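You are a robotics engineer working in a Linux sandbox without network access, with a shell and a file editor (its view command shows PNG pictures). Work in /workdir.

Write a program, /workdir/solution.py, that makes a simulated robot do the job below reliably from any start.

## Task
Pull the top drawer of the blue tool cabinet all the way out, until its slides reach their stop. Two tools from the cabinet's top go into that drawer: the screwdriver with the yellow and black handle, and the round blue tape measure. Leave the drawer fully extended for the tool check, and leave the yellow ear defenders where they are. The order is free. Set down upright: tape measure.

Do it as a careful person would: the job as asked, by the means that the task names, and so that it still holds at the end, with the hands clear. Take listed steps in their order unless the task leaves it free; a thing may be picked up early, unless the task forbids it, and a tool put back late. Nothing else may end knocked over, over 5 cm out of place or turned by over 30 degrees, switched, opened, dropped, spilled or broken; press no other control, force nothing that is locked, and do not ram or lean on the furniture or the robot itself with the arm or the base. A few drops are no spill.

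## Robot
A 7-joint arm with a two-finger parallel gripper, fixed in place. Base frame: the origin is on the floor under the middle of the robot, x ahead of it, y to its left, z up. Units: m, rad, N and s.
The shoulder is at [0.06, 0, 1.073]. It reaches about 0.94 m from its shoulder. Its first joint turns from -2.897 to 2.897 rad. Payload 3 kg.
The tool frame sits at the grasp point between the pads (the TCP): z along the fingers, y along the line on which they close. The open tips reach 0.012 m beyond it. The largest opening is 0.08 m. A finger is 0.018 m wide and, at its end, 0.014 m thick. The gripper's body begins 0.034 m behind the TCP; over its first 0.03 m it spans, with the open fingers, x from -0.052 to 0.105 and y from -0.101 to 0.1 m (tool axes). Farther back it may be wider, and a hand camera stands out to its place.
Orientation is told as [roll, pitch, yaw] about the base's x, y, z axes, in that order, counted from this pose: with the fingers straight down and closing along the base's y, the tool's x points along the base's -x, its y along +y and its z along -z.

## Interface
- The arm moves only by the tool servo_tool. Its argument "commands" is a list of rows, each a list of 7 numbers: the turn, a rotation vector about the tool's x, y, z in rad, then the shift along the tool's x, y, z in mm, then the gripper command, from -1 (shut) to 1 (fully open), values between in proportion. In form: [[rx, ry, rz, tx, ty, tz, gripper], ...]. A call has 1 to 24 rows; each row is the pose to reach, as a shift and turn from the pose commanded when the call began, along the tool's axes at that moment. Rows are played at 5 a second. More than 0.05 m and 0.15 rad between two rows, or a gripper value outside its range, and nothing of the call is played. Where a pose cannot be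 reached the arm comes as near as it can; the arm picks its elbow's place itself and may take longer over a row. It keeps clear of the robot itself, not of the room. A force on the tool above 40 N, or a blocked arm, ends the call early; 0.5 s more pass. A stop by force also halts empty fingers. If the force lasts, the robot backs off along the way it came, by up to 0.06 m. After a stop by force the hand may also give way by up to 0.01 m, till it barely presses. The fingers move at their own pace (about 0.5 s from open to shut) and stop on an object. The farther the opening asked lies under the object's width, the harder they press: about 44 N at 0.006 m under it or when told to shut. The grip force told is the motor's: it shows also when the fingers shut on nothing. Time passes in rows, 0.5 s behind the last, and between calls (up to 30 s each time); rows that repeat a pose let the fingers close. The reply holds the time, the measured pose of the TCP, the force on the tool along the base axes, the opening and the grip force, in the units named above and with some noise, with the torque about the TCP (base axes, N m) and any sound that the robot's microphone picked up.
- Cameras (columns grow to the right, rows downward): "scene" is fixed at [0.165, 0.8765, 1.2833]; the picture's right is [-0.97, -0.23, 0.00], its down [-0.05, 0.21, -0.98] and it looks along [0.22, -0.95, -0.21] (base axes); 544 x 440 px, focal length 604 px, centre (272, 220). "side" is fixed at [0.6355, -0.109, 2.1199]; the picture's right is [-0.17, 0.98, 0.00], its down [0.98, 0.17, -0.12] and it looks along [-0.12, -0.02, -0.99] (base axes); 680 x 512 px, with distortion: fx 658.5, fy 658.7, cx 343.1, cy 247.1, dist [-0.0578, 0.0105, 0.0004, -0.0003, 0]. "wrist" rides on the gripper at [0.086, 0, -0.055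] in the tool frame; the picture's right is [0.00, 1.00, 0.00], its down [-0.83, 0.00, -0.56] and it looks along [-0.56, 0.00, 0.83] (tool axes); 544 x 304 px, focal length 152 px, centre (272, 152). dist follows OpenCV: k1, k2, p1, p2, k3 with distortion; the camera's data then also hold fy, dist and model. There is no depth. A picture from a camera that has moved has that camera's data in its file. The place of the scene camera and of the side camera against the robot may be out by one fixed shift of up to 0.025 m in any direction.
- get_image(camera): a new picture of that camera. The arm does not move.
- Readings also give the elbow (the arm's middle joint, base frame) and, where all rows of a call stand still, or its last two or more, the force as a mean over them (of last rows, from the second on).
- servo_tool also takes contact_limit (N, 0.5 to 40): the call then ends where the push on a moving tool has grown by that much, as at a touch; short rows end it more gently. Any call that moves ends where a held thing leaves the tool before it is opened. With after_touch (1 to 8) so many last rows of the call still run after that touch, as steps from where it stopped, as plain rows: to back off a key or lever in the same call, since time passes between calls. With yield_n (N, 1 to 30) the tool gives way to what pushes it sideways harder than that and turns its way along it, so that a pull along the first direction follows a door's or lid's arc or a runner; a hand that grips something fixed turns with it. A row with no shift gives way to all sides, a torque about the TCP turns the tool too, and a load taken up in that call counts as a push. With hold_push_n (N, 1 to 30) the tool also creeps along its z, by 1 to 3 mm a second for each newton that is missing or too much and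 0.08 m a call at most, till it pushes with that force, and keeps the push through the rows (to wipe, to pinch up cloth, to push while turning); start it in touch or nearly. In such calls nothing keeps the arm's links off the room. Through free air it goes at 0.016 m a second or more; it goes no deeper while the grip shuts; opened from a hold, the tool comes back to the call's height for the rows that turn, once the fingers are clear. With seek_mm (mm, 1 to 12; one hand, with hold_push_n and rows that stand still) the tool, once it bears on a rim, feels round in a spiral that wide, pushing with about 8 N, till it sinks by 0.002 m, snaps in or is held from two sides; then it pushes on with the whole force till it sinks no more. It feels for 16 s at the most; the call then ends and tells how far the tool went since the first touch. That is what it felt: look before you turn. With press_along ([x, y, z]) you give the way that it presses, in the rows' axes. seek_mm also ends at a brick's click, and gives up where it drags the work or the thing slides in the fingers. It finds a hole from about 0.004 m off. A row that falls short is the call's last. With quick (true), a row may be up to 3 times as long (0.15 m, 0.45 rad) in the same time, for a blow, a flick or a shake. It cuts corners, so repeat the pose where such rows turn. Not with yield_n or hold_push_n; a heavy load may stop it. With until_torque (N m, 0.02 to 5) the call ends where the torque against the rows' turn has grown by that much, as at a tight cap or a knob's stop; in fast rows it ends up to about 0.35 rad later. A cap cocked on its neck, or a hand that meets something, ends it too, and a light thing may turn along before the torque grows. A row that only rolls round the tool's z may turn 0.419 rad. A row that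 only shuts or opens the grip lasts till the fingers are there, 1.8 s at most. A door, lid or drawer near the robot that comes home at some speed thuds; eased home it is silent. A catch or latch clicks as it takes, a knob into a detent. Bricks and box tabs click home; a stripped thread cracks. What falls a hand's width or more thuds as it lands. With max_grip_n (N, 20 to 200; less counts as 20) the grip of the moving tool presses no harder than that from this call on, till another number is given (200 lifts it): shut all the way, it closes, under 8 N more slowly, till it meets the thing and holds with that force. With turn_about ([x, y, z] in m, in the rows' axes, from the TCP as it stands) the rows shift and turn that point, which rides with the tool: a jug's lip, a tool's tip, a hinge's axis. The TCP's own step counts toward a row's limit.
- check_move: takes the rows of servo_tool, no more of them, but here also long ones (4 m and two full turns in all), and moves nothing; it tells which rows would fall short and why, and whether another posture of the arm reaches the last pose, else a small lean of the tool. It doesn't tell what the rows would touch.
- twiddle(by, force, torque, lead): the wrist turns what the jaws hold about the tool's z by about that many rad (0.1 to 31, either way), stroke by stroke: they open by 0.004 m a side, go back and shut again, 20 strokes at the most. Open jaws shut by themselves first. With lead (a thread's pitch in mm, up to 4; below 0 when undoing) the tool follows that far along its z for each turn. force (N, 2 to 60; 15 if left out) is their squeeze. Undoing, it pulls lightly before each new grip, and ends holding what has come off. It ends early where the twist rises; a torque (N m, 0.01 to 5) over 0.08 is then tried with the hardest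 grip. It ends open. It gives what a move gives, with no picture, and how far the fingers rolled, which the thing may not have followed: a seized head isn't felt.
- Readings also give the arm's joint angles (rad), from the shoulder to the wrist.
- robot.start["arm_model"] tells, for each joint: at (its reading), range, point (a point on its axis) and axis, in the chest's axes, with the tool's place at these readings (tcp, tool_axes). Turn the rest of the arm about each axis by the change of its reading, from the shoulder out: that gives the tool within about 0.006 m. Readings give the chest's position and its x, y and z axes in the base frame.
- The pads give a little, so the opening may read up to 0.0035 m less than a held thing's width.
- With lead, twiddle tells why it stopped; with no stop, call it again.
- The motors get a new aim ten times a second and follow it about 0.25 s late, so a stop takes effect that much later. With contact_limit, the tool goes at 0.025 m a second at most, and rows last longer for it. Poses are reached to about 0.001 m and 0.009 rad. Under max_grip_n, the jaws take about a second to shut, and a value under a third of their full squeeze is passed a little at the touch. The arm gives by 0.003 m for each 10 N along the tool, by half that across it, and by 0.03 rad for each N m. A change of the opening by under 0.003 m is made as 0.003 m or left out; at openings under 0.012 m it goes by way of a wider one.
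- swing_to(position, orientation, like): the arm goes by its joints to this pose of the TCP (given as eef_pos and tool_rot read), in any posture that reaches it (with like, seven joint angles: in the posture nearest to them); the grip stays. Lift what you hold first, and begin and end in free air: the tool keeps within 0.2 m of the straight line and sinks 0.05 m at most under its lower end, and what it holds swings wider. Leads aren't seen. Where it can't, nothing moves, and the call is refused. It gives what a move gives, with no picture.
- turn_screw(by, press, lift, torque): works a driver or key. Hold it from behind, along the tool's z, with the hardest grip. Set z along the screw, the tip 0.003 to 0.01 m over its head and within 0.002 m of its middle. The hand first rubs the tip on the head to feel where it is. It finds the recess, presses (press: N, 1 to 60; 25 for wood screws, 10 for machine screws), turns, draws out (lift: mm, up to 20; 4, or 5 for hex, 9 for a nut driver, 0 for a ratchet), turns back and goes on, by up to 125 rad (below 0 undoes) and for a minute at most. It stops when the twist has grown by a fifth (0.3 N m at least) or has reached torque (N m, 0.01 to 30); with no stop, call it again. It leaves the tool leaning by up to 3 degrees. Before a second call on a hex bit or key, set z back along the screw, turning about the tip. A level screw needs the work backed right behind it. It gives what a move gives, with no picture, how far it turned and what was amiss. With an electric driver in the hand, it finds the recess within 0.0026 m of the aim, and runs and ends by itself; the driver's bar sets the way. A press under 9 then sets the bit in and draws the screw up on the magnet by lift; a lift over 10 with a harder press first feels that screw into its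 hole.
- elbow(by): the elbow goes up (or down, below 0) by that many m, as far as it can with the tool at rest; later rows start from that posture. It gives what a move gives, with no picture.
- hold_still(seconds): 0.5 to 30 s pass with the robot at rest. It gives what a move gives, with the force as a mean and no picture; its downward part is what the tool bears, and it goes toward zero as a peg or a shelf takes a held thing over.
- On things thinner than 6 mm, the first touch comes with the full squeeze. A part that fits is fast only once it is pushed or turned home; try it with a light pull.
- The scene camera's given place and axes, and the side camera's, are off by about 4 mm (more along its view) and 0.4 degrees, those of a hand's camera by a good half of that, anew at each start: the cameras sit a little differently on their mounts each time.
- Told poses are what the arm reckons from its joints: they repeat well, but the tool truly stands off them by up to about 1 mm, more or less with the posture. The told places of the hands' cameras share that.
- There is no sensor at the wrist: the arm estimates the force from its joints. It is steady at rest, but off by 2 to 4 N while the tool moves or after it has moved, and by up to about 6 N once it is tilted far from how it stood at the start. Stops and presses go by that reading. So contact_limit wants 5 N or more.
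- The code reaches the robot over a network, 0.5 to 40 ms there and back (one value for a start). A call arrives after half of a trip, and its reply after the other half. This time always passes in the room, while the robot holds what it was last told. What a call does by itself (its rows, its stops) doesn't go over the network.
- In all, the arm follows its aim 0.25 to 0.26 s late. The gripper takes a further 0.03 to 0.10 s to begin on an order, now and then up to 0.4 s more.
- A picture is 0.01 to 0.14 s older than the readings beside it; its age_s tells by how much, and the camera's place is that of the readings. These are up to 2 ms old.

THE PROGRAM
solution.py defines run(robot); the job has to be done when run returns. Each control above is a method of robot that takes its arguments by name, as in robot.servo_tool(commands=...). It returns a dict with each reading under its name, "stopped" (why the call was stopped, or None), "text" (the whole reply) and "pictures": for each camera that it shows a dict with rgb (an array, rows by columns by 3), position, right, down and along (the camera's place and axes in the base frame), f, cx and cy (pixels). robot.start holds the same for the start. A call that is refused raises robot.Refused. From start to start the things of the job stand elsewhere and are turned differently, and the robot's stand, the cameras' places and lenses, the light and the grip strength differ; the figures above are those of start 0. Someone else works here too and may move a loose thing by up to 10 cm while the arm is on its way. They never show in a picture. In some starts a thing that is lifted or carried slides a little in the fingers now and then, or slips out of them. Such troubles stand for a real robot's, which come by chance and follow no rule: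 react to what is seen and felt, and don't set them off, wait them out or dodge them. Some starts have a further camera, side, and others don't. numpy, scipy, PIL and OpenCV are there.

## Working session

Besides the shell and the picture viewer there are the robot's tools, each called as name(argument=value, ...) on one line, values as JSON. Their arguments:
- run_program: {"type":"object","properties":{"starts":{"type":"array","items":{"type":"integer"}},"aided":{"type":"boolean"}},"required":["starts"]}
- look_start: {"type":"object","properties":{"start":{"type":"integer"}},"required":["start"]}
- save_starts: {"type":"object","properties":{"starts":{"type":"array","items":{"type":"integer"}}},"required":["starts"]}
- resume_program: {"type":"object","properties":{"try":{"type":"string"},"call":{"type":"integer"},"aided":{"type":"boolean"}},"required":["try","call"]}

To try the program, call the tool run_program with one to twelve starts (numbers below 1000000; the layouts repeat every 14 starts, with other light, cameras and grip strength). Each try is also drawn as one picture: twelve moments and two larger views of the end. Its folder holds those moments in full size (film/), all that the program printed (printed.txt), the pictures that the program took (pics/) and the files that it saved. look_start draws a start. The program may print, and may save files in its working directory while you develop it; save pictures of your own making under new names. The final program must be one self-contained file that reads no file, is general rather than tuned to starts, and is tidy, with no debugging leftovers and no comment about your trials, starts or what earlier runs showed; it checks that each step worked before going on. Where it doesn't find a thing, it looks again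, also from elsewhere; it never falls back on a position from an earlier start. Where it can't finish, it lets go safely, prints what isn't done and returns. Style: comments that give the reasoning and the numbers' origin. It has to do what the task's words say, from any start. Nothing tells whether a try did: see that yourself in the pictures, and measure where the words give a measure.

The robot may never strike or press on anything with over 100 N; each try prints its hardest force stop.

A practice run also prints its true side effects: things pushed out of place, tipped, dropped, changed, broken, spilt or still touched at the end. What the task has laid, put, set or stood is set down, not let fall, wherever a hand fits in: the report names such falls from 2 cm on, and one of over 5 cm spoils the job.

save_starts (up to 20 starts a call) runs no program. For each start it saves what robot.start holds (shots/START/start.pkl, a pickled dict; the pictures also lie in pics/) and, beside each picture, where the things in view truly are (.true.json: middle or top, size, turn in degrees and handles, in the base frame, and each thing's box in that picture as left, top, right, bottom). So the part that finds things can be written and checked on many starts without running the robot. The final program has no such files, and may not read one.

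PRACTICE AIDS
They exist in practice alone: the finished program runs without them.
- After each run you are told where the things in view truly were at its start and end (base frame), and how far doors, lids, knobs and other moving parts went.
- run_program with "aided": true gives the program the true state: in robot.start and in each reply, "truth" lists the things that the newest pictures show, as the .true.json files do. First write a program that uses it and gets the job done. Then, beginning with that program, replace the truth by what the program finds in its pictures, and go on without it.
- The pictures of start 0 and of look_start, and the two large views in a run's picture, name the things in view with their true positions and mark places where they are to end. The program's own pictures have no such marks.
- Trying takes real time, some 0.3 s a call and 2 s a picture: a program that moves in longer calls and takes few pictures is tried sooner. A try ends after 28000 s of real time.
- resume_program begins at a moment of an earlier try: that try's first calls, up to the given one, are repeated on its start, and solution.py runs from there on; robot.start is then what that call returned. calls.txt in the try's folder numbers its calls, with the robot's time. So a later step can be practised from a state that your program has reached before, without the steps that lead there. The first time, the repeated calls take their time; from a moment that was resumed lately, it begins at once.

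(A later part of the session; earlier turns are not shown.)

```bash
cd /workdir && cat src/30_arm.py src/40_plan.py
```

```text
# ---------------------------------------------------------------- the arm

DOWN = np.diag([-1.0, 1, -1, 1])     # the tool's pose at roll, pitch and yaw 0
SPEED = 0.12                         # m/s; the stop at 40 N comes 0.25 s late, yet stays well under 100 N


class Arm:
    """The robot's controls, in terms of poses in the base frame."""

    def __init__(self, robot):
        self.robot, self.jaws = robot, FULL_OPENING
        self._take(robot.start)

    def _take(self, reply):
        self.tool = pose(reply["eef_pos"], Rotation.from_euler("xyz", reply["tool_rot"]).as_rotvec()) @ DOWN
        self.joints, self.opening = np.array(reply["joint angles"]), reply["opening"]
        self.stopped = reply["stopped"]

    def _call(self, control, **arguments):
        try:
            return control(**arguments)
        except self.robot.Refused as refusal:
            raise Setback(f"the robot refused a call ({refusal})") from refusal

    def _rows(self, poses):
        local = np.linalg.inv(self.tool) @ poses
        grip = np.full(len(local), 2 * self.jaws / FULL_OPENING - 1)
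        return np.column_stack([turn_of(local[:, :3, :3]), 1000 * local[:, :3, 3], grip]).tolist()

    def travel(self, target, speed, **options):
        """Go straight towards a pose, easing in and out. Tells whether a stop cut it short."""
        shift, turn = difference(self.tool, target)
        # Rows are played 5 a second, may turn 0.15 rad, and easing makes the middle ones 1.5 times as long.
        count = int(1.5 * max(5 * length(shift) / speed, length(turn) / 0.13)) + 1
        times = np.arange(1, count + 1)[:, None] / count
        poses = between(self.tool, target, times ** 2 * (3 - 2 * times))
        for part in np.array_split(poses, (count + 23) // 24):
            self._take(self._call(self.robot.servo_tool, commands=self._rows(part), **options))
            if self.stopped:
                return True
        return False

    def move(self, target, slack=0.012):
        """A movement through free air."""
        if self.travel(target, SPEED) or gap(self.tool, target) > slack:
            raise Setback(f"the arm did not get where it was sent ({self.stopped})")

    def feel(self, target, limit=6.0, expected=0.0):
        """Creep towards a pose until a touch. Gives the way that is left.

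        The force is only estimated and drifts by 4 N, so a stop that leaves more way
        than expected counts only if it comes again at the same place.
        """
        left = np.inf
        for _ in range(8):
            touched = self.travel(target, 0.04, contact_limit=limit)
            before, left = left, length(target[:3, 3] - self.tool[:3, 3])
            if not touched or left < expected + 0.002 or before - left < 0.001 or self.is_empty():
                break
        return left

    def set_jaws(self, *openings):
        """Drive the jaws through the openings in turn."""
        self.jaws = openings[-1]
        rows = [[0.0] * 6 + [float(2 * opening / FULL_OPENING - 1)] for opening in (*openings, self.jaws)]
        self._take(self._call(self.robot.servo_tool, commands=rows))

    def grips(self, width):
        """Whether the shut jaws stand on something of about that width."""
        return self.jaws == 0 and abs(self.opening - width) < 0.007

    def is_empty(self):
        """Whether the jaws have shut on nothing."""
        return self.opening < 0.004

    def swing(self, target, joints):
        orientation = Rotation.from_matrix((target @ DOWN)[:3, :3]).as_euler("xyz")
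        self._take(self._call(self.robot.swing_to, position=target[:3, 3].tolist(),
                              orientation=orientation.tolist(), like=joints.tolist()))
        if gap(self.tool, target) > 0.012:
            raise Setback(f"the arm did not swing to its place ({self.stopped})")

    def can_follow(self, poses):
        """The robot's own verdict on a path; it also knows its stand and its camera mast."""
        reply = self._call(self.robot.check_move, commands=self._rows(np.array(poses)))
        return reply["text"].startswith("every row is in reach")

    def picture(self):
        """A picture is up to 0.14 s old, so the arm comes to rest first."""
        self._take(self._call(self.robot.hold_still, seconds=0.5))
        return self._call(self.robot.get_image, camera="wrist")["pictures"]["wrist"]


class Linkage:
    """The arm's kinematics, for many postures at once."""

    def __init__(self, start):
        model, chest = start["arm_model"], pose(start["chest position"])
        chest[:3, :3] = np.transpose(start["chest axes"])
        self.at = np.array(model["at"])
        self.low, self.high = np.transpose(model["range"])
        self.points = apply(chest, np.array(model["point"]))
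        self.axes = np.array(model["axis"]) @ chest[:3, :3].T
        self.axes /= length(self.axes)[:, None]
        self.tool = pose(model["tcp"], Rotation.from_matrix(np.transpose(model["tool_axes"])).as_rotvec())
        self.tool = chest @ self.tool
        self.shoulder = self.points[1]

    def forward(self, joints):
        """The tool's pose, and each joint's point and axis."""
        link, points, axes = pose(np.zeros((len(joints), 3))), [], []
        for point, axis, angle in zip(self.points, self.axes, (joints - self.at).T[..., None, None]):
            points.append(link[:, :3, :3] @ point + link[:, :3, 3])
            axes.append(link[:, :3, :3] @ axis)
            cross = np.cross(np.eye(3), axis)
            link[:, :3, :3] = link[:, :3, :3] @ (np.eye(3) + np.sin(angle) * cross
                                                 + (1 - np.cos(angle)) * (cross @ cross))
            link[:, :3, 3] = points[-1] - link[:, :3, :3] @ point
        return link @ self.tool, np.stack(points, 1), np.stack(axes, 1)

    def step(self, joints, targets, free=1.0):
        """One step towards the targets by the least joint motion, as the robot's servo takes it."""
        tool, points, axes = self.forward(joints)
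        slopes = np.concatenate([np.cross(axes, tool[:, None, :3, 3] - points), axes], -1) * free
        error = np.hstack(difference(tool, targets))[..., None]
        change = (slopes @ np.linalg.solve(np.swapaxes(slopes, 1, 2) @ slopes + 1e-4 * np.eye(6), error))[..., 0]
        return joints + change / np.maximum(1, abs(change).max(1, keepdims=True) / 0.5)

    def postures(self, targets):
        """Several postures for each target, from elbow left to elbow right, and whose they are.

        The first joint is held in each, which leaves one solution near the first guess.
        """
        owners, swivel, wrist = lattice(range(len(targets)), [0, -0.2, 0.2, -0.45, 0.45, -0.8, 0.8, -1.2, 1.2],
                                        [-1, 1]).T
        owners = owners.astype(int)
        targets = targets[owners]
        x, y, _ = (targets[:, :3, 3] - WRIST * targets[:, :3, 2] - self.shoulder).T
        joints = np.column_stack(np.broadcast_arrays(np.arctan2(y, x) + swivel, 0.5, -swivel, 1.7, wrist, 2.0, -0.8))
        middle = (self.low[6] + self.high[6]) / 2
        for _ in range(16):
            joints = self.step(joints, targets, free=np.arange(7)[:, None] > 0)
            joints[:, 6] = (joints[:, 6] - middle + np.pi) % (2 * np.pi) - np.pi + middle
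            joints[:, :6] = np.clip(joints[:, :6], self.low[:6], self.high[:6])
        distinct = np.unique(np.column_stack([owners, joints.round(1)]), axis=0, return_index=True)[1]
        return joints[distinct], owners[distinct]


# ---------------------------------------------------------------- planning

class Scene:
    """What stands in the way, as a height map in the cabinet's frame and the distance to it."""

    CELL, CORNER, SIZE = 0.004, np.array([-0.480, -0.420, 0.850]), (251, 211, 51)

    def __init__(self, frame, extension, points=np.empty((0, 3))):
        """The points lie on the loose things; all under a point counts as filled."""
        self.frame, self.inverse, self.extension = frame, np.linalg.inv(frame), extension
        u, v, z = np.meshgrid(*[c + self.CELL * np.arange(n) for c, n in zip(self.CORNER, self.SIZE)],
                              indexing="ij", sparse=True)

        def box(back, front, side):
            return (u > back - 0.002) & (u < front + 0.002) & (abs(v) < side + 0.002)

        heights = np.select(
            [box(-DEPTH, 0, WIDTH / 2) & ~box(RIM + 0.004 - DEPTH, -RIM - 0.004, WIDTH / 2 - RIM - 0.004),
             box(extension - FRONT_THICK, extension, FRONT_V) | box(extension, extension + PULL_OUT, PULL_V),
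             box(0, extension, FRONT_V) & (abs(v) > INSIDE_V - 0.002),
             box(-DEPTH, 0, BAR_V) & (abs(v) > WIDTH / 2)],
            [RIM_Z, FRONT_Z, WALL_Z, BAR_Z])[..., 0]
        cells = np.clip(self._cells(points).round().astype(int), 0, np.subtract(self.SIZE, 1))
        np.maximum.at(heights, (cells[:, 0], cells[:, 1]), points[:, 2])
        self.field = ndimage.distance_transform_edt(z > heights[..., None] + 0.003, self.CELL).astype(np.float32)

    def _cells(self, points):
        return (apply(self.inverse, points) - self.CORNER) / self.CELL

    def distance(self, points):
        """To the nearest obstacle. The mat and the drawer's floor are none."""
        cells = self._cells(points)
        within = np.clip(cells, 0, np.subtract(self.SIZE, 1))
        return np.hypot(ndimage.map_coordinates(self.field, np.moveaxis(within, -1, 0), order=1),
                        self.CELL * length(cells - within))

    def floor(self, points):
        """The height of the mat or the drawer's floor under the points."""
        u, v, _ = np.moveaxis(apply(self.inverse, points), -1, 0)
        return np.where(u < 0, MAT_Z, FLOOR_Z) * ((u > -DEPTH) & (u < self.extension) & (abs(v) < WIDTH / 2))

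    def room(self, centres, radii):
        """The least gap round a set of balls. Heights are well known, so a floor's gap counts fourfold."""
        return np.minimum(self.distance(centres) - radii,
                          4 * (centres[..., 2] - radii - self.floor(centres))).min(-1)


def balls(points, radius=0.0):
    return np.column_stack([points, np.broadcast_to(radius, len(points))])


# The gripper's body as the robot's description and touches on the mat give it: the palm,
# behind it the wider part with the camera, and the arm's last link with its knob.
BODY = np.vstack([balls(lattice(np.linspace(-0.028, 0.028, 5), np.linspace(-0.097, 0.097, 13), [-0.039]), 0.005),
                  balls(lattice([-0.048, 0.048, 0.066, 0.084, 0.101], np.linspace(-0.097, 0.097, 13), [-0.054]), 0.005),
                  balls([(0, 0, -0.11), (0, 0, -0.16), (0, 0, -WRIST), (-0.042, -0.042, -0.125), (0.08, 0, -0.08)],
                        [0.05, 0.05, 0.06, 0.035, 0.03])])


def hand(*openings):
    """The gripper as balls in the tool frame, with the fingers at each of the openings."""
    fingers = [finger_corners(opening, side) for opening in openings for side in (-1, 1)]
    return np.vstack([BODY] + [balls(np.vstack([corners, corners[:4].mean(0)])) for corners in fingers])


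BARRED = 100.0


def shy(value, least, ample):
    """The cost of a margin: nothing when it is ample, 1 at the least allowed, and barred below."""
    return ((ample - np.minimum(value, ample)) / (ample - least)) ** 2 + BARRED * (value < least)


def cheapest(costs, count):
    """The indices of the lowest costs that are not barred."""
    order = np.argsort(costs)[:count]
    if costs[order[0]] >= BARRED:
        raise NoWay("the arm has no way to get there")
    return order[costs[order] < BARRED]


# turns: what brings the jaws' line from the thing's y across it; width: what the jaws read on it;
# middles: where the hand may aim; raises: how far short of that the TCP may stop. The best come first.
Grip = namedtuple("Grip", "turns width opening middles raises")
# The palm, 34 mm behind the TCP, has to clear the tape measure; the finger tips have to
# stay off the floor beside the screwdriver, and may have to stay above the rim.
BY_FACES = Grip([0 * Z, np.pi * Z], 0.032, 0.062, [0 * X], [0.010, 0.016])
BY_ENDS, BY_FOOT = (Grip([np.pi / 2 * axis, -np.pi / 2 * axis], width, FULL_OPENING,
                         [0 * Y, 0.005 * Y, -0.005 * Y], [0.008, 0.012]) for axis, width in ((Z, 0.071), (X, 0.068)))
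BY_HANDLE = Grip([0 * Z, np.pi * Z], 0.032, 0.051, [0.006 * X, -0.012 * X, 0.020 * X], [0.002, 0.005, 0.008])

# Holds on the drawer. pose: the tool's, in the cabinet's frame, on the shut drawer; goal: how far it is drawn.
Hold = namedtuple("Hold", "pose width opening body goal")
# A shut drawer offers only the lip, to a level hand. With the TCP 4 mm inside the pull's edge,
# the pads have 8 mm to spare each way. Near the robot that hold cramps the arm, so as soon as
# there is room the hand comes from above and pinches the front and its pull together.
BY_LIP = Hold(tool_pose((PULL_OUT - 0.004, 0, LIP_Z), -X, Y), 0.024, 0.060, BODY, 0.18)
BY_FRONT = Hold(tool_pose(((PULL_OUT - FRONT_THICK) / 2, 0, FRONT_Z - 0.009), -Z, Y), 0.052, FULL_OPENING,
                hand(FULL_OPENING), TRAVEL)

# A path is a list of tool poses, and joints is the posture in which to begin it.
Plan = namedtuple("Plan", "joints path")
Transfer = namedtuple("Transfer", "joints path grip held cost")

STANDOFF = 0.085    # before and after a grasp: the finger tips then clear even the ear defenders


class Planner:
    """Chooses among ways of doing a step by rehearsing them on the arm's model."""

    def __init__(self, arm, linkage):
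        self.arm, self.linkage = arm, linkage
        self.random = np.random.default_rng(0)

    def overreach(self, poses):
        """How much farther out the wrist is than the arm reaches in comfort, and which way that is."""
        outward = poses[..., :3, 3] - WRIST * poses[..., :3, 2] - self.linkage.shoulder
        # With the elbow still bent by 0.8 rad the arm spans 0.68 m; the last link adds 0.088.
        reach = np.sqrt(np.maximum(0.68 ** 2 - outward[..., 2] ** 2, 0.01)) + 0.085
        outward = outward * (1, 1, 0)
        return length(outward) - reach, outward / length(outward)[..., None]

    def raised(self, poses, heights):
        """The poses raised, and drawn in where that would stretch the arm farther than it was."""
        allowed = np.maximum(self.overreach(poses)[0], 0)
        poses = shifted(poses, np.asarray(heights)[..., None] * Z)
        excess, outward = self.overreach(poses)
        return shifted(poses, -np.maximum(excess - allowed, 0)[..., None] * outward)

    def aloft(self, poses):
        """The poses raised to where a swing, which may sink 0.05 m, clears the ear defenders (1.042)."""
        lowest = apply(poses, hand(FULL_OPENING)[:, :3])[..., 2].min(-1)
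        return self.raised(poses, np.maximum(1.12 - lowest, 0))

    def turn_limit(self, scene):
        """How far the first joint may turn to the left.

        At the drawer's height the first link bulges 0.083 m to the right, like two balls of
        0.036 m side by side, and the open drawer may end nearer to the robot than that.
        """
        x, y, _ = scene.frame[:3, 3] - self.linkage.shoulder
        angles = np.arctan2(y, x) + np.arange(-1, 3, 0.02)
        bulge = apply(pose(self.linkage.shoulder, angles[:, None] * Z), lattice([-0.02, 0.02], [-0.047], [-0.15]))
        return np.min(angles[scene.distance(bulge).min(-1) < 0.036 + 0.004], initial=np.inf)

    def strain(self, scene, joints, targets=None, load=None):
        """The cost of postures. The load is what rides with the tool; with none only the first link counts."""
        linkage = self.linkage
        tool, points, axes = linkage.forward(joints)
        shoulder, elbow, wrist = points[:, 1], points[:, 3], points[:, 4]
        margins = np.minimum(joints - linkage.low, linkage.high - joints)
        cost = shy(margins, 0.1, 0.6).sum(1) + shy(joints[:, 3], 0.58, 1.0) / 2
        cost += ramp(elbow[:, 2] - shoulder[:, 2], 0.25, -0.05) ** 2
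        if targets is not None:
            cost += BARRED * (gap(tool, targets) > 0.004)
        # The robot's stand and camera mast, seen from above, reach 0.25 m back from the shoulder.
        ends = np.stack([wrist, tool[:, :3, 3]], 1) - shoulder[:, None]
        cost += shy(np.hypot(ends[..., 0] - np.clip(ends[..., 0], -0.25, 0), ends[..., 1]).min(1), 0.19, 0.32)
        cost += shy(self.turn_limit(scene) - joints[:, 0], 0.05, 0.25)
        # With the upper arm upright and the third joint square to it, small moves take wild turns.
        cost += shy(np.hypot(np.sin(joints[:, 1]), np.cos(joints[:, 2])), 0.2, 0.6)
        if load is not None:
            limb = np.stack([elbow, (elbow + wrist) / 2, wrist + 0.06 * axes[:, 5], wrist - 0.06 * axes[:, 5]], 1)
            cost += shy(scene.room(limb, 0.065), 0.005, 0.05)
            cost += 2 * shy(scene.room(apply(tool, load[:, :3]), load[:, 3]), 0.0015, 0.022)
        return cost

    def rehearse(self, scene, joints, start, end, load):
        """The postures at the end of a straight movement, and its cost: the worst moment and the joints' way."""
        shift, turn = difference(start, end)
        count = int(max(length(shift).max() / 0.03, length(turn).max() / 0.15)) + 1
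        worst, way = 0, 0
        for share in np.arange(1, count + 1) / count:
            targets = shifted(turned(start, share * turn), share * shift)
            before, joints = joints, self.linkage.step(self.linkage.step(joints, targets), targets)
            worst = np.maximum(worst, self.strain(scene, joints, targets, load))
            way = way + length(joints - before)
        return joints, worst + 0.2 * way

    def swing_cost(self, scene, joints):
        """A swing from where the arm stands, taken as even turns of all joints."""
        change, load = joints - self.arm.joints, hand(FULL_OPENING)[::3]
        strains = [self.strain(scene, self.arm.joints + share * change, load=load) for share in (0.2, 0.4, 0.6, 0.8)]
        return np.minimum(np.max(strains, 0), 10) / 2 + 0.1 * length(change)

    def viewpoints(self, scene, target, height, bearing):
        """Poses and postures that show a point from that height, best with the camera off towards the bearing."""
        sides, leans = lattice(np.arange(16) * np.pi / 8, [0.2, 0.45, 0.8, 1.2]).T
        # The camera is 0.085 m beside and 0.055 m above the TCP and looks across the fingers.
        poses = pose(target, (sides + np.pi)[:, None] * Z) @ DOWN @ pose(
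            np.column_stack(np.broadcast_arrays(height * leans - 0.085, 0, 0.055 - height)))
        joints, owners = self.linkage.postures(poses)
        costs = (self.strain(scene, joints, poses[owners], BODY[::3])
                 + (3 * (1 - np.cos(sides - bearing)) + 4 * (leans - 0.45) ** 2)[owners])
        best = cheapest(costs, 100)
        order = best[cheapest(costs[best] + self.swing_cost(scene, joints[best]), 100)]
        return [Plan(joints[i], [poses[owners[i]]]) for i in self._first_of_each(order, owners)]

    @staticmethod
    def _first_of_each(order, owners):
        return order[np.sort(np.unique(owners[order], return_index=True)[1])]

    def pulls(self, scenes, hold):
        """Ways to take the drawer by a hold and draw it out; the best first.

        The scenes show the drawer at stages of its way, from where it is to where it goes.
        """
        scene, opened, outward = scenes[0], scenes[-1], scenes[0].frame[:3, 0]
        along, lean, flip = lattice(np.linspace(-0.24, 0.24, 9), [-0.3, 0, 0.3], [0, np.pi]).T
        grasps = (scene.frame @ pose(scene.extension * X + along[:, None] * Y) @ hold.pose
                  @ pose(turn=lean[:, None] * Y) @ pose(turn=flip[:, None] * Z))
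        joints, owners = self.linkage.postures(grasps)
        costs = self.strain(scene, joints, grasps[owners], hold.body) + (16 * along ** 2 + 6 * lean ** 2)[owners]
        best = cheapest(costs, 500)
        joints, owners, costs, grasps = joints[best], owners[best], costs[best], grasps[owners[best]]
        before = grasps @ pose(-0.05 * Z)
        hover = self.aloft(before)
        start, costs = self._chain(joints, costs, grasps, [(scene, before, hold.body), (scene, hover, hold.body)])
        legs = [(stage, shifted(grasps, (stage.extension - scene.extension) * outward), None) for stage in scenes[1:]]
        after = legs[-1][1] @ pose(-0.04 * Z)
        legs += [(opened, after, hold.body), (opened, self.aloft(after), hold.body)]
        costs = self._chain(joints, costs, grasps, legs)[1] + self.swing_cost(scene, start)
        paths = np.stack([hover, before, grasps] + [end for _, end, _ in legs], 1)
        return [Plan(start[i], paths[i]) for i in self._first_of_each(cheapest(costs, len(costs)), owners)]

    def _chain(self, joints, costs, start, legs):
        for scene, end, load in legs:
            joints, cost = self.rehearse(scene, joints, start, end, load)
            start, costs = end, costs + cost
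        return joints, costs

    def grasps(self, scene, thing, grip, rest):
        """Grasps of a thing that is to end in the given rest: postures, poses, its pose in the hand, costs.

        The hand may pitch freely about the jaws' line. For reach or room it may also
        roll a little, and then the thing rolls along as the jaws shut.
        """
        turn, middle, pitch, roll, rise = lattice(range(2), range(len(grip.middles)), np.arange(48) * np.pi / 24,
                                                  np.arange(-3, 4) * 0.12, grip.raises).T
        middles = np.array(grip.middles)[middle.astype(int)]
        across = pose(middles, np.array(grip.turns)[turn.astype(int)])
        fingers = DOWN @ pose(turn=pitch[:, None] * Y) @ pose(-rise[:, None] * Z)
        poses, holds = thing @ across @ pose(turn=roll[:, None] * X) @ fingers, across @ fingers
        tilts = np.arccos(np.clip([-poses[:, 2, 2], -(rest @ holds)[:, 2, 2]], -1, 1))
        # On a wide thing a roll lifts one pad off it; 0.014 m is a pad's length less some to spare.
        costs = (2 * (tilts ** 2).sum(0) + BARRED * ((tilts.max(0) > 1.06) | (abs(roll) * grip.width > 0.014))
                 + 3 * abs(roll) + 25 * roll ** 2 + 30 * length(middles - middles[0]) + 120 * (rise - rise[0]))
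        best = cheapest(costs, len(costs))
        poses, holds, costs, load = poses[best], holds[best], costs[best], hand(grip.opening, grip.width)
        costs = costs + 4 * shy(scene.room(apply(poses, load[:, :3]), load[:, 3]), 0.0015, 0.015)
        best = cheapest(costs + 40 * np.maximum(self.overreach(poses)[0], 0), 50)
        joints, owners = self.linkage.postures(poses[best])
        owners = best[owners]
        costs = costs[owners] + self.strain(scene, joints, poses[owners], load)
        best = cheapest(costs, 150)
        return joints[best], poses[owners[best]], np.linalg.inv(holds[owners[best]]), costs[best]

    def goals(self, scene, shape, floor, rest):
        """Poses in which the thing rests free on a floor, and their costs."""
        spots = apply(scene.frame, spots_on(floor, 0.015))
        poses = (pose(spots[:, None], np.arange(24)[:, None] * np.pi / 12 * Z) @ rest).reshape(-1, 4, 4)
        points = apply(poses, shape.coarse.points[::2])
        costs = 3 * shy(scene.distance(points).min(-1), 0.008, 0.055) + BARRED * (scene.floor(points) != floor.height).any(-1)
        if floor is TOP:
            # It is only left there for a new grasp: near the robot, with room for the hand,
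            # and lying so that the hand can lean over its top from the robot's side.
            inward = (self.linkage.shoulder - poses[:, :3, 3]) * (1, 1, 0)
            costs += (3 * shy(scene.distance(poses[:, :3, 3]), 0.05, 0.14) + 20 * np.maximum(length(inward) - 0.6, 0)
                      + 2 * (length(poses[:, :2, 2]) - (poses[:, :3, 2] * inward).sum(1) / length(inward)))
        best = cheapest(costs, len(costs))
        return poses[best], costs[best]

    def transfers(self, scene, shape, thing):
        """Ways to get a thing from where it lies into the drawer, or a step nearer to that; the best first.

        A tape measure that has fallen over is stood up in the drawer if the tilted hand has
        room there, else on the top; failing both it is first laid where that can be done.
        """
        upright = shape.rests[0]
        lying = min(shape.rests, key=lambda rest: length(rest[2, :3] - thing[2, :3]))
        stages = [(DRAWER, upright, 0)] + ([(TOP, upright, 7), (TOP, lying, 18)] if lying[2, 2] < 0.5 else [])
        grips = [(BY_FACES, 0), (BY_ENDS, 5), (BY_FOOT, 5)] if shape is TAPE else [(BY_HANDLE, 0)]
        plans = []
        for (floor, rest, detour), (grip, handicap) in itertools.product(stages, grips):
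            try:
                plans += [plan._replace(cost=plan.cost + detour + handicap)
                          for plan in self._transfers(scene, shape, thing, grip, floor, rest)]
            except NoWay:
                continue
        return sorted(plans, key=lambda plan: plan.cost)

    def _transfers(self, scene, shape, thing, grip, floor, rest):
        empty, gripping = hand(grip.opening), hand(grip.width)
        joints, grasps, helds, costs = self.grasps(scene, thing, grip, rest)
        above = grasps @ pose(-STANDOFF * Z)
        hovers = self.aloft(above)
        starts, costs = self._chain(joints, costs, grasps, [(scene, above, empty), (scene, hovers, empty)])
        costs = costs + self.swing_cost(scene, starts)

        # Grasps and goals are paired at random and sifted by what is quick to tell.
        goals, goal_costs = self.goals(scene, shape, floor, rest)
        g, p = self.random.integers(len(grasps), size=40000), self.random.integers(len(goals), size=40000)
        places = goals[p] @ np.linalg.inv(helds[g])
        shift, turn = difference(grasps[g], places)
        pair_costs = costs[g] + goal_costs[p]
        rough = pair_costs + 2 * length(shift) + 0.3 * length(turn) + 60 * np.maximum(self.overreach(places)[0], 0)
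        # Near a half turn, a small correction of the grasp would send the wrist the other way round.
        rough += BARRED * (length(turn) > 2.7)
        best = cheapest(rough + self.random.gumbel(0, 0.5, len(rough)), 6000)
        room = scene.room(apply(places[best], empty[:, :3]), empty[:, 3])
        best = best[cheapest(rough[best] + 4 * shy(room, 0.005, 0.022) + self.random.gumbel(0, 0.3, len(best)), 150)]

        # A thing is carried no higher than its way asks for, so that a slip does little harm.
        best, lifts = lattice(best, [0.04, 0.06, 0.11]).T
        best = best.astype(int)
        g, places, costs = g[best], places[best], pair_costs[best] + 20 * lifts
        climb = floor.height - (MAT_Z if thing[2, 3] > MAT_Z else FLOOR_Z)
        lifted, over = self.raised(grasps[g], lifts + max(climb, 0)), self.raised(places, lifts + max(-climb, 0))
        away = places @ pose(-STANDOFF * Z)
        _, costs = self._chain(joints[g], costs, grasps[g],
                               [(scene, lifted, gripping), (scene, over, gripping), (scene, places, gripping),
                                (scene, away, empty), (scene, self.aloft(away), empty)])
        carried = between(lifted, over, np.linspace(0, 1, 30)[:, None, None]) @ helds[g]
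        costs += 4 * shy(scene.room(apply(carried, shape.coarse.points), 0).min(0), 0.008, 0.025)
        # Nor is it carried over other things or the drawer's walls, on which it would fall.
        below = carried[..., :3, 3] * (1, 1, 0)
        below[..., 2] = np.maximum(scene.floor(below), FLOOR_Z) + 0.03
        costs += 15 * (ramp(scene.distance(below), 0.10, 0.02) ** 2).mean(0) * length(difference(lifted, over)[0])
        paths = np.stack([hovers[g], above[g], grasps[g], lifted, over, places], 1)
        return [Transfer(starts[g[i]], paths[i], grip, helds[g[i]], costs[i])
                for i in self._first_of_each(cheapest(costs, len(costs)), g)]
```

```bash
cd /workdir && cat src/50_job.py; cat dev/90_debug.py
```

```text
# ---------------------------------------------------------------- the job

CONTENTS_HEIGHT = 0.033     # what already lies in the drawer is no higher than a screwdriver's handle
FOUND, PLAIN = 0.2, 0.3     # a thing in plain view matches by 0.3 to 0.8, other places by 0.1 at most
ROUNDS = 24                 # five do it if nothing slips and nobody moves anything


class Job:
    """Look, do the next thing that is missing, look again."""

    def __init__(self, robot):
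        self.arm = Arm(robot)
        self.linkage = Linkage(robot.start)
        self.planner = Planner(self.arm, self.linkage)
        picture, tool, opening = robot.start["pictures"]["wrist"], self.arm.tool, self.arm.opening
        self.mount = camera_mount(View(picture, tool, opening), opening)
        self.top_views = [View(picture, tool, opening, self.mount)]
        self.frame, self.extension, self.stuck_at, self.stop = None, 0.0, 0.0, np.inf
        self.things, self.put_down = {}, set()
        self.contents = np.ones(len(DRAWER_CELLS), bool)

    # ------------------------------------------------------------ getting about

    def scene(self, extension=None, without=(), reserved=()):
        """The cabinet and all that is known to be on it and in it; before it is found, nothing."""
        if self.frame is None:
            return Scene(pose(10 * X), 0.0)
        points = [apply(place, shape.fine.points) for shape, place in self.things.items() if shape not in without]
        low = np.vstack([apply(self.frame, DRAWER_CELLS[self.contents & self.drawer_is_out()]), *reserved])
        low[:, 2] = FLOOR_Z + CONTENTS_HEIGHT
        return Scene(self.frame, self.extension if extension is None else extension, np.vstack(points + [low]))

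    def rise(self):
        aloft = self.planner.aloft(self.arm.tool)
        if gap(self.arm.tool, aloft) > 0.004:
            # At the edge of its reach the arm may fall short; the fingers are still clear then.
            self.arm.move(aloft, slack=0.04)

    def swing_to_first(self, plans):
        """Swing to the start of the first plan that the robot, too, finds it can follow."""
        self.rise()
        for plan in plans[:24]:
            try:
                self.arm.swing(plan.path[0], plan.joints)
                if len(plan.path) == 1 or self.arm.can_follow(plan.path[1:]):
                    return plan
            except Setback:
                self.rise()
        raise NoWay("the arm has no way to get there")

    # ------------------------------------------------------------ looking

    def look(self):
        picture = self.arm.picture()
        return View(picture, self.arm.tool, self.arm.opening, self.mount)

    def look_at(self, target, height, turns):
        """Pictures of a point from the robot's side of it, each from so much farther round."""
        x, y, _ = self.linkage.shoulder - target
        scene, views = self.scene(), []
        for turn in turns:
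            self.swing_to_first(self.planner.viewpoints(scene, target, height, np.arctan2(y, x) + turn))
            views.append(self.look())
        return views

    def look_over(self, floor, turn=0.0):
        # From 0.35 m up the wide lens takes in a whole floor, and two sides show what one hides.
        return self.look_at(apply(self.frame, spots_on(floor, 0.01)).mean(0), 0.35, (turn - 0.6, turn + 0.6))

    def find_cabinet(self):
        """Guess from the first picture, confirm from above; failing that, look all round."""
        views, shoulder = list(self.top_views), self.linkage.shoulder
        for bearing in (None, 0.0, 1.1, -1.1, 2.1, -2.1):
            if bearing is not None:
                spot = shoulder + (0.6 * np.cos(bearing), 0.6 * np.sin(bearing), MAT_Z - shoulder[2])
                views += self.look_at(spot, 0.36, [0])
            frame, seen = fit_cabinet(guess_cabinet(views, shoulder), views)
            if (seen > 0.2).sum() >= 2:
                self.frame = frame
                self.top_views = self.look_over(TOP)
                self.frame, seen = fit_cabinet(guess_cabinet(self.top_views, shoulder), self.top_views)
                if (seen > 0.5).sum() >= 3:
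                    self.find_things({TOP: self.top_views})
                    return
                self.frame, views = None, views + self.top_views
        raise Setback("the blue cabinet is not to be seen")

    def survey(self, turn):
        """Measure the drawer and, once it is out, find the loose things and the room in it."""
        views = {DRAWER: self.look_over(DRAWER, turn)}
        self.extension = drawer_extension(self.frame, views[DRAWER], self.extension)
        if self.drawer_is_out():
            views[TOP] = self.look_over(TOP, turn)
            self.top_views = self.top_views[-2:] + views[TOP]
            self.frame = fit_cabinet(self.frame, self.top_views)[0]
            self.find_things(views)
            self.contents = drawer_contents(self.frame, self.extension, self.unexplained(views[DRAWER]), self.contents)
            # What is marked under or just beside a found thing is that thing's own fringe.
            for shape, place in self.things.items():
                points = apply(np.linalg.inv(self.frame) @ place, shape.coarse.points)
                self.contents &= length(DRAWER_CELLS[:, :2] - points[:, None, :2]).min(0) > 0.022

    def unexplained(self, views):
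        """The views with the things found so far blanked out."""
        for shape, place in self.things.items():
            outline = apply(place, shape.fine.points[shape.fine.colours != DARK])
            views = [view.without(outline) for view in views]
        return views

    def find_things(self, views):
        """Search the views of each floor. The plainest thing comes first, so that it cannot pass for another."""
        self.things = {}
        for shape in (DEFENDERS, SCREWDRIVER, TAPE):
            found, floor = max(((search(shape, self.frame, floor, self.unexplained(views[floor])), floor)
                                for floor in views if floor is TOP or shape is not DEFENDERS),
                               key=lambda pair: pair[0].match)
            if found.match < PLAIN:
                # Glare or the picture's edge may spoil a distant view: look again, as low as a swing may go.
                spot = found.pose[:3, 3]
                closer = self.unexplained(self.look_at(spot, 1.19 - spot[2], (-0.7, 0.7)))
                found = search(shape, self.frame, floor, closer)
            if found.match > FOUND:
                self.things[shape] = found.pose

    def drawer_is_out(self):
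        """Whether the drawer is where its stop was felt; the pictures measure it to about 3 mm."""
        return self.extension > self.stop - 0.006

    def lies_right(self, shape):
        """Whether a thing was last seen in the drawer, the tape measure upright."""
        if shape not in self.things:
            return False
        place = self.things[shape]
        return place[2, 3] < WALL_Z and (shape is not TAPE or place[2, 2] > 0.95)

    # ------------------------------------------------------------ the drawer

    def pull_drawer(self):
        """Draw the drawer half out or, if the hand (0.1 m to each side) has room above it, to its stop."""
        arm, self.stop = self.arm, np.inf
        hold = BY_FRONT if self.extension > 0.13 else BY_LIP
        scenes = [self.scene(extension) for extension in np.linspace(self.extension, hold.goal, 4)]
        _, before, grasp, *_ = self.swing_to_first(self.planner.pulls(scenes, hold)).path
        arm.set_jaws(hold.opening)
        arm.move(before)
        try:
            if arm.feel(grasp) > 0.008:
                raise Setback("the fingers met something before the pull")
            # The drawer is heavy: the jaws close in small steps, so that the first to arrive does not strike it.
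            arm.set_jaws(*(hold.width + np.arange(0.012, -0.004, -0.003)), 0)
            # One smooth stroke, so that nothing rolls about inside; the hand gives way to the slides.
            self.draw(hold, min(hold.goal, TRAVEL - 0.06), arm.travel, speed=SPEED, yield_n=8)
            if hold is BY_FRONT:
                self.feel_for_stop()
        finally:
            arm.set_jaws(hold.opening)
            arm.move(arm.tool @ pose(-0.04 * Z))
        arm.set_jaws(FULL_OPENING)

    def draw(self, hold, extension, movement, **options):
        """Draw the held drawer out towards an extension, and keep count of how far it came."""
        arm, outward, start = self.arm, self.frame[:3, 0], self.arm.tool
        if arm.grips(hold.width) and extension > self.extension:
            movement(shifted(start, (extension - self.extension) * outward), **options)
        if not arm.grips(hold.width):
            raise Setback("the jaws have no hold on the drawer")
        self.extension += difference(start, arm.tool)[0] @ outward

    def feel_for_stop(self):
        """Draw on until the drawer goes no farther; 12 N more than its drag is enough to tell.

        If it sticks short of its travel, it is taken anew and pulled with just over the 25 N that
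        a stiff drawer may need. If that ends at the same place, its way is barred: it is not forced.
        """
        self.draw(BY_FRONT, TRAVEL + 0.02, self.arm.feel, limit=27 if self.stuck_at else 12, expected=0.021)
        if not self.arm.stopped:
            raise Setback("the drawer's stop was not felt")
        if self.extension < TRAVEL - 0.006 and abs(self.extension - self.stuck_at) > 0.006:
            self.stuck_at = self.extension
            raise Setback("the drawer sticks before its stop")
        self.stop = self.extension = min(self.extension, TRAVEL)

    # ------------------------------------------------------------ the tools

    def room_for(self, shape, before):
        """What the hand and a tool will need of the drawer once another tool has gone in."""
        plans = self.planner.transfers(self.scene(without=(shape, before)), shape, self.things[shape])
        return [np.vstack([apply(plan.path[-1], hand(plan.grip.opening)[:, :3]),
                           apply(plan.path[-1] @ plan.held, shape.fine.points)]) for plan in plans[:1]]

    def approach(self, shape, reserved):
        """Get the open hand above a thing. Gives the plan, and the grasp as a last look corrects it."""
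        for _ in range(3):
            assumed, scene = self.things[shape], self.scene(without=[shape], reserved=reserved)
            plan = self.swing_to_first(self.planner.transfers(scene, shape, assumed))
            self.arm.set_jaws(plan.grip.opening)
            self.arm.move(plan.path[1])
            view = self.look()
            found = fit(shape, assumed, [view])
            if found.match < FOUND:
                raise Setback(f"the {shape.name} is no longer where it was")
            self.things[shape] = found.pose
            rest = view.without(apply(found.pose, shape.fine.points))
            if DEFENDERS in self.things and is_gone(DEFENDERS, self.things[DEFENDERS], rest):
                raise Setback("the ear defenders are no longer where they were")
            self.frame = fit_cabinet(self.frame, self.top_views + [view])[0]
            grasp, load = found.pose @ np.linalg.inv(assumed) @ plan.path[2], hand(plan.grip.opening, plan.grip.width)
            room = self.scene(without=[shape]).room(apply(grasp, load[:, :3]), load[:, 3])
            if gap(grasp, plan.path[2]) < 0.02 and room > 0.001:
                return plan, grasp
        raise Setback(f"the {shape.name} does not stay in one place")

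    def check_grip(self, shape, plan):
        if not self.arm.grips(plan.grip.width):
            raise Setback(f"the {shape.name} is not between the jaws")

    def set_down(self, place):
        """Lower the held thing until it stands. Tells whether that was about where it should.

        It may have slid by a finger's width, so touch takes over 0.03 m before the place.
        """
        if self.arm.tool[2, 3] - place[2, 3] > 0.045:
            self.arm.move(shifted(place, 0.03 * Z))
        return self.arm.feel(shifted(place, -0.025 * Z), expected=0.028) < 0.045

    def let_go(self, opening):
        """Open the jaws and draw the fingers back; empty jaws open wide only once they are clear."""
        self.arm.set_jaws(0.012 if self.arm.is_empty() else opening)
        self.arm.move(self.arm.tool @ pose(-STANDOFF * Z))
        self.arm.set_jaws(FULL_OPENING)

    def stow(self, shape, reserved):
        arm = self.arm
        plan, grasp = self.approach(shape, reserved)
        lifted, over, place = plan.path[3:]
        arm.move(grasp @ pose(-STANDOFF * Z))
        way_back = []
        try:
            if arm.feel(grasp) > 0.004:
                raise Setback(f"the fingers met something beside the {shape.name}")
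            arm.set_jaws(0)
            self.check_grip(shape, plan)
            self.put_down.discard(shape)
            for waypoint in (shifted(grasp, lifted[:3, 3] - plan.path[2][:3, 3]), over):
                way_back.append(waypoint)
                arm.move(waypoint)
                self.check_grip(shape, plan)
            standing = self.set_down(place)
            self.check_grip(shape, plan)
            if not standing:
                raise Setback(f"the {shape.name} met something on its way down")
            self.things[shape] = arm.tool @ plan.held
            self.put_down.add(shape)
        except Setback:
            # What is still in the hand goes back to where it came from.
            if way_back and not arm.is_empty():
                arm.move(shifted(arm.tool, (max(p[2, 3] for p in way_back) - arm.tool[2, 3]) * Z))
                arm.move(way_back[0])
                self.set_down(grasp)
            raise
        finally:
            self.let_go(plan.grip.opening)

    # ------------------------------------------------------------ all of it

    def undone(self):
        missing = []
        if not self.drawer_is_out():
            missing.append("the drawer is not out at its stop")
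        elif self.stop < TRAVEL - 0.01:
            missing.append(f"something bars the drawer's way {TRAVEL - self.stop:.3f} m before its slides' stop")
        return missing + [f"the {shape.name} is not {'upright ' * (shape is TAPE)}in the drawer"
                          for shape in (TAPE, SCREWDRIVER) if not self.lies_right(shape)]

    def work(self):
        self.find_cabinet()
        # The tape measure goes first: it is high enough to be in the way of a hand on the screwdriver.
        tries, turn = {TAPE: 0, SCREWDRIVER: 0}, 0.0
        for round_number in range(ROUNDS):
            try:
                self.survey(turn)
                if not self.drawer_is_out():
                    self.pull_drawer()
                    continue
                # A tool that only fell into its place is taken up and set down properly, if that can be done.
                waiting = [shape for shape in tries if not self.lies_right(shape)
                           or shape not in self.put_down and tries[shape] < 4]
                if not waiting:
                    return
                if any(shape not in self.things for shape in waiting):
                    turn = (-1) ** round_number * (0.5 + 0.05 * round_number)
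                waiting = [shape for shape in waiting if shape in self.things]
                if waiting:
                    shape = min(waiting, key=lambda candidate: tries[candidate] // 3)
                    tries[shape] += 1
                    both = shape is TAPE and SCREWDRIVER in waiting
                    self.stow(shape, self.room_for(SCREWDRIVER, TAPE) if both else [])
            except Setback as setback:
                print(f"Setback: {setback}; looking again.")
        self.survey(0.0)


def run(robot):
    job = Job(robot)
    try:
        job.work()
        job.rise()
    except Setback as setback:
        print(f"Stopped: {setback}.")
    missing = job.undone()
    print("Not done: " + "; ".join(missing) + "." if missing else
          "Done: the drawer is out at its stop, with the screwdriver and the upright tape measure in it.")


# ---- development logging
import pickle, time
np.set_printoptions(precision=3, suppress=True, linewidth=220)
_run, _LOG, _J = run, [], []
_print, _F = print, open('dbg.txt', 'w')
def print(*a, **k):
    _print(*a, file=_F, flush=True)
    if str(a[0]).startswith(('Done', 'Not done', 'Stopped')): _print(*a)
def _uv(T):
    d = np.linalg.inv(_J[0].frame if _J[0].frame is not None else np.eye(4)) @ T
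    return np.r_[d[:3, 3], np.arctan2(d[1, 0], d[0, 0])].round(4).tolist()
def _wrap(cls, name, after):
    f = getattr(cls, name)
    def g(self, *a, **k):
        r = f(self, *a, **k); after(self, r, *a, **k); return r
    setattr(cls, name, g)
_wrap(Job, '__init__', lambda s, r, *a: (_J.append(s), print('mount', s.mount * 1000)))
def _pic(s, r):
    _LOG.append(dict(truth=_TR[0], picture=r, tool=s.tool, opening=s.opening, mount=_J[0].mount, frame=_J[0].frame, things={k.name: v for k, v in _J[0].things.items()}))
_wrap(Arm, 'picture', _pic)
_N, _TR = [0], [None]
_call0 = Arm._call
def _call1(self, control, **k):
    _N[0] += 1
    try: r = _call0(self, control, **k)
    except Setback as e: print('  #%d refused' % _N[0], str(e)[:300]); raise
    if r.get('truth'):
        _TR[:] = [r['truth']]
        if self.jaws == 0:
            for t in (r['truth']['things'] if isinstance(r['truth'], dict) else r['truth']):
                if t['name'] in ('tape measure', 'flat screwdriver') and np.linalg.norm(np.array(t['centre']) - self.tool[:3, 3]) < 0.09 and 'pictures' in r and r['pictures']:
                    T = self.tool if 'eef_pos' not in r else pose(r['eef_pos'], Rotation.from_euler("xyz", r["tool_rot"]).as_rotvec()) @ DOWN
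                    print('     #%d true in hand' % _N[0], t['name'], apply(np.linalg.inv(T), np.array([t['centre']] + t.get('handles', []))).ravel() * 1000, {k: v for k, v in t.items() if k not in ('name', 'centre', 'handles', 'box', 'size', 'boxes')})
    if r.get('stopped'): print('  #%d stopped: %s | at %s F %s open %s' % (_N[0], str(r['stopped'])[:110], r['eef_pos'], r['force'], r['opening']))
    if r.get('sound') or 'thud' in r['text']: print('  #%d SOUND' % _N[0], r['text'][-200:])
    if 'commands' in k and 'eef_pos' not in r and not r['text'].startswith('every row'): print('  check:', r['text'][:300])
    return r
Arm._call = _call1
_wrap(Arm, 'swing', lambda s, r, t, j: print('  #%d swing' % _N[0], s.joints, 'off %.2f' % abs(s.joints - j).max()))
_wrap(Job, 'draw', lambda s, r, *a, **k: print('  #%d drawn to %.4f' % (_N[0], s.extension), s.arm.joints, s.arm.opening))
_wrap(Arm, 'feel', lambda s, r, t, **k: print('  #%d feel left %.4f' % (_N[0], r), k, s.joints))
_wrap(Arm, 'set_jaws', lambda s, r, *o: o[-1] == 0 and print('  #%d shut' % _N[0], s.opening))
_wrap(Job, 'find_cabinet', lambda s, r: print('cabinet', s.frame[:2, 3], np.degrees(np.arctan2(s.frame[1, 0], s.frame[0, 0])).round(2)))
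_wrap(Job, 'survey', lambda s, r, t: print('#%d survey ext %.4f' % (_N[0], s.extension), s.frame[:2, 3], {k.name: (v[:3, 3].round(3).tolist(), round(float(np.degrees(np.arctan2(v[1, 0], v[0, 0]))))) for k, v in s.things.items()}, 'contents', s.contents.sum(), 'cpu %.0f' % time.process_time()))
def _app(s, r, shape, res):
    p, g = r; rel = np.linalg.inv(s.things[shape]) @ g
    print('  #%d approach' % _N[0], shape.name, s.things[shape][:3, 3], 'corr', difference(p.path[2], g)[0] * 1000, np.degrees(difference(p.path[2], g)[1][2]).round(1), 'dir', rel[:3, 2], 'at', rel[:3, 3] * 1000, 'lift %.2f' % (p.path[3][2, 3] - p.path[2][2, 3]), 'w %.3f cost %.1f tilt %.0f/%.0f' % (p.grip.width, p.cost, np.degrees(np.arccos(-g[2, 2] - 1e-9)), np.degrees(np.arccos(-p.path[-1][2, 2] - 1e-9))), 'from', _uv(s.things[shape]), 'goal', _uv(p.path[-1] @ p.held))
_wrap(Job, 'approach', _app)
_fit0, _search0, _IN, _S = fit, search, [], []
_wrap(Job, 'find_things', lambda s, r, v: (print('    search', _S), _S.clear()))
def fit(shape, *a, **k):
    r = _fit0(shape, *a, **k)
    if not _IN: print('    fit', shape.name, '%.2f' % r.match)
    return r
def search(shape, *a):
    _IN.append(1); r = _search0(shape, *a); _IN.pop(); _S.append('%s %.2f%s' % (shape.name[:4], r.match, '' if r.pose[2, 2] > 0.5 else ' LYING' if abs(r.pose[2, 1]) > 0.5 else ' ONEND')); return r
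def run(robot):
    try: _run(robot)
    finally: pickle.dump(_LOG, open('log.pkl', 'wb'))
```

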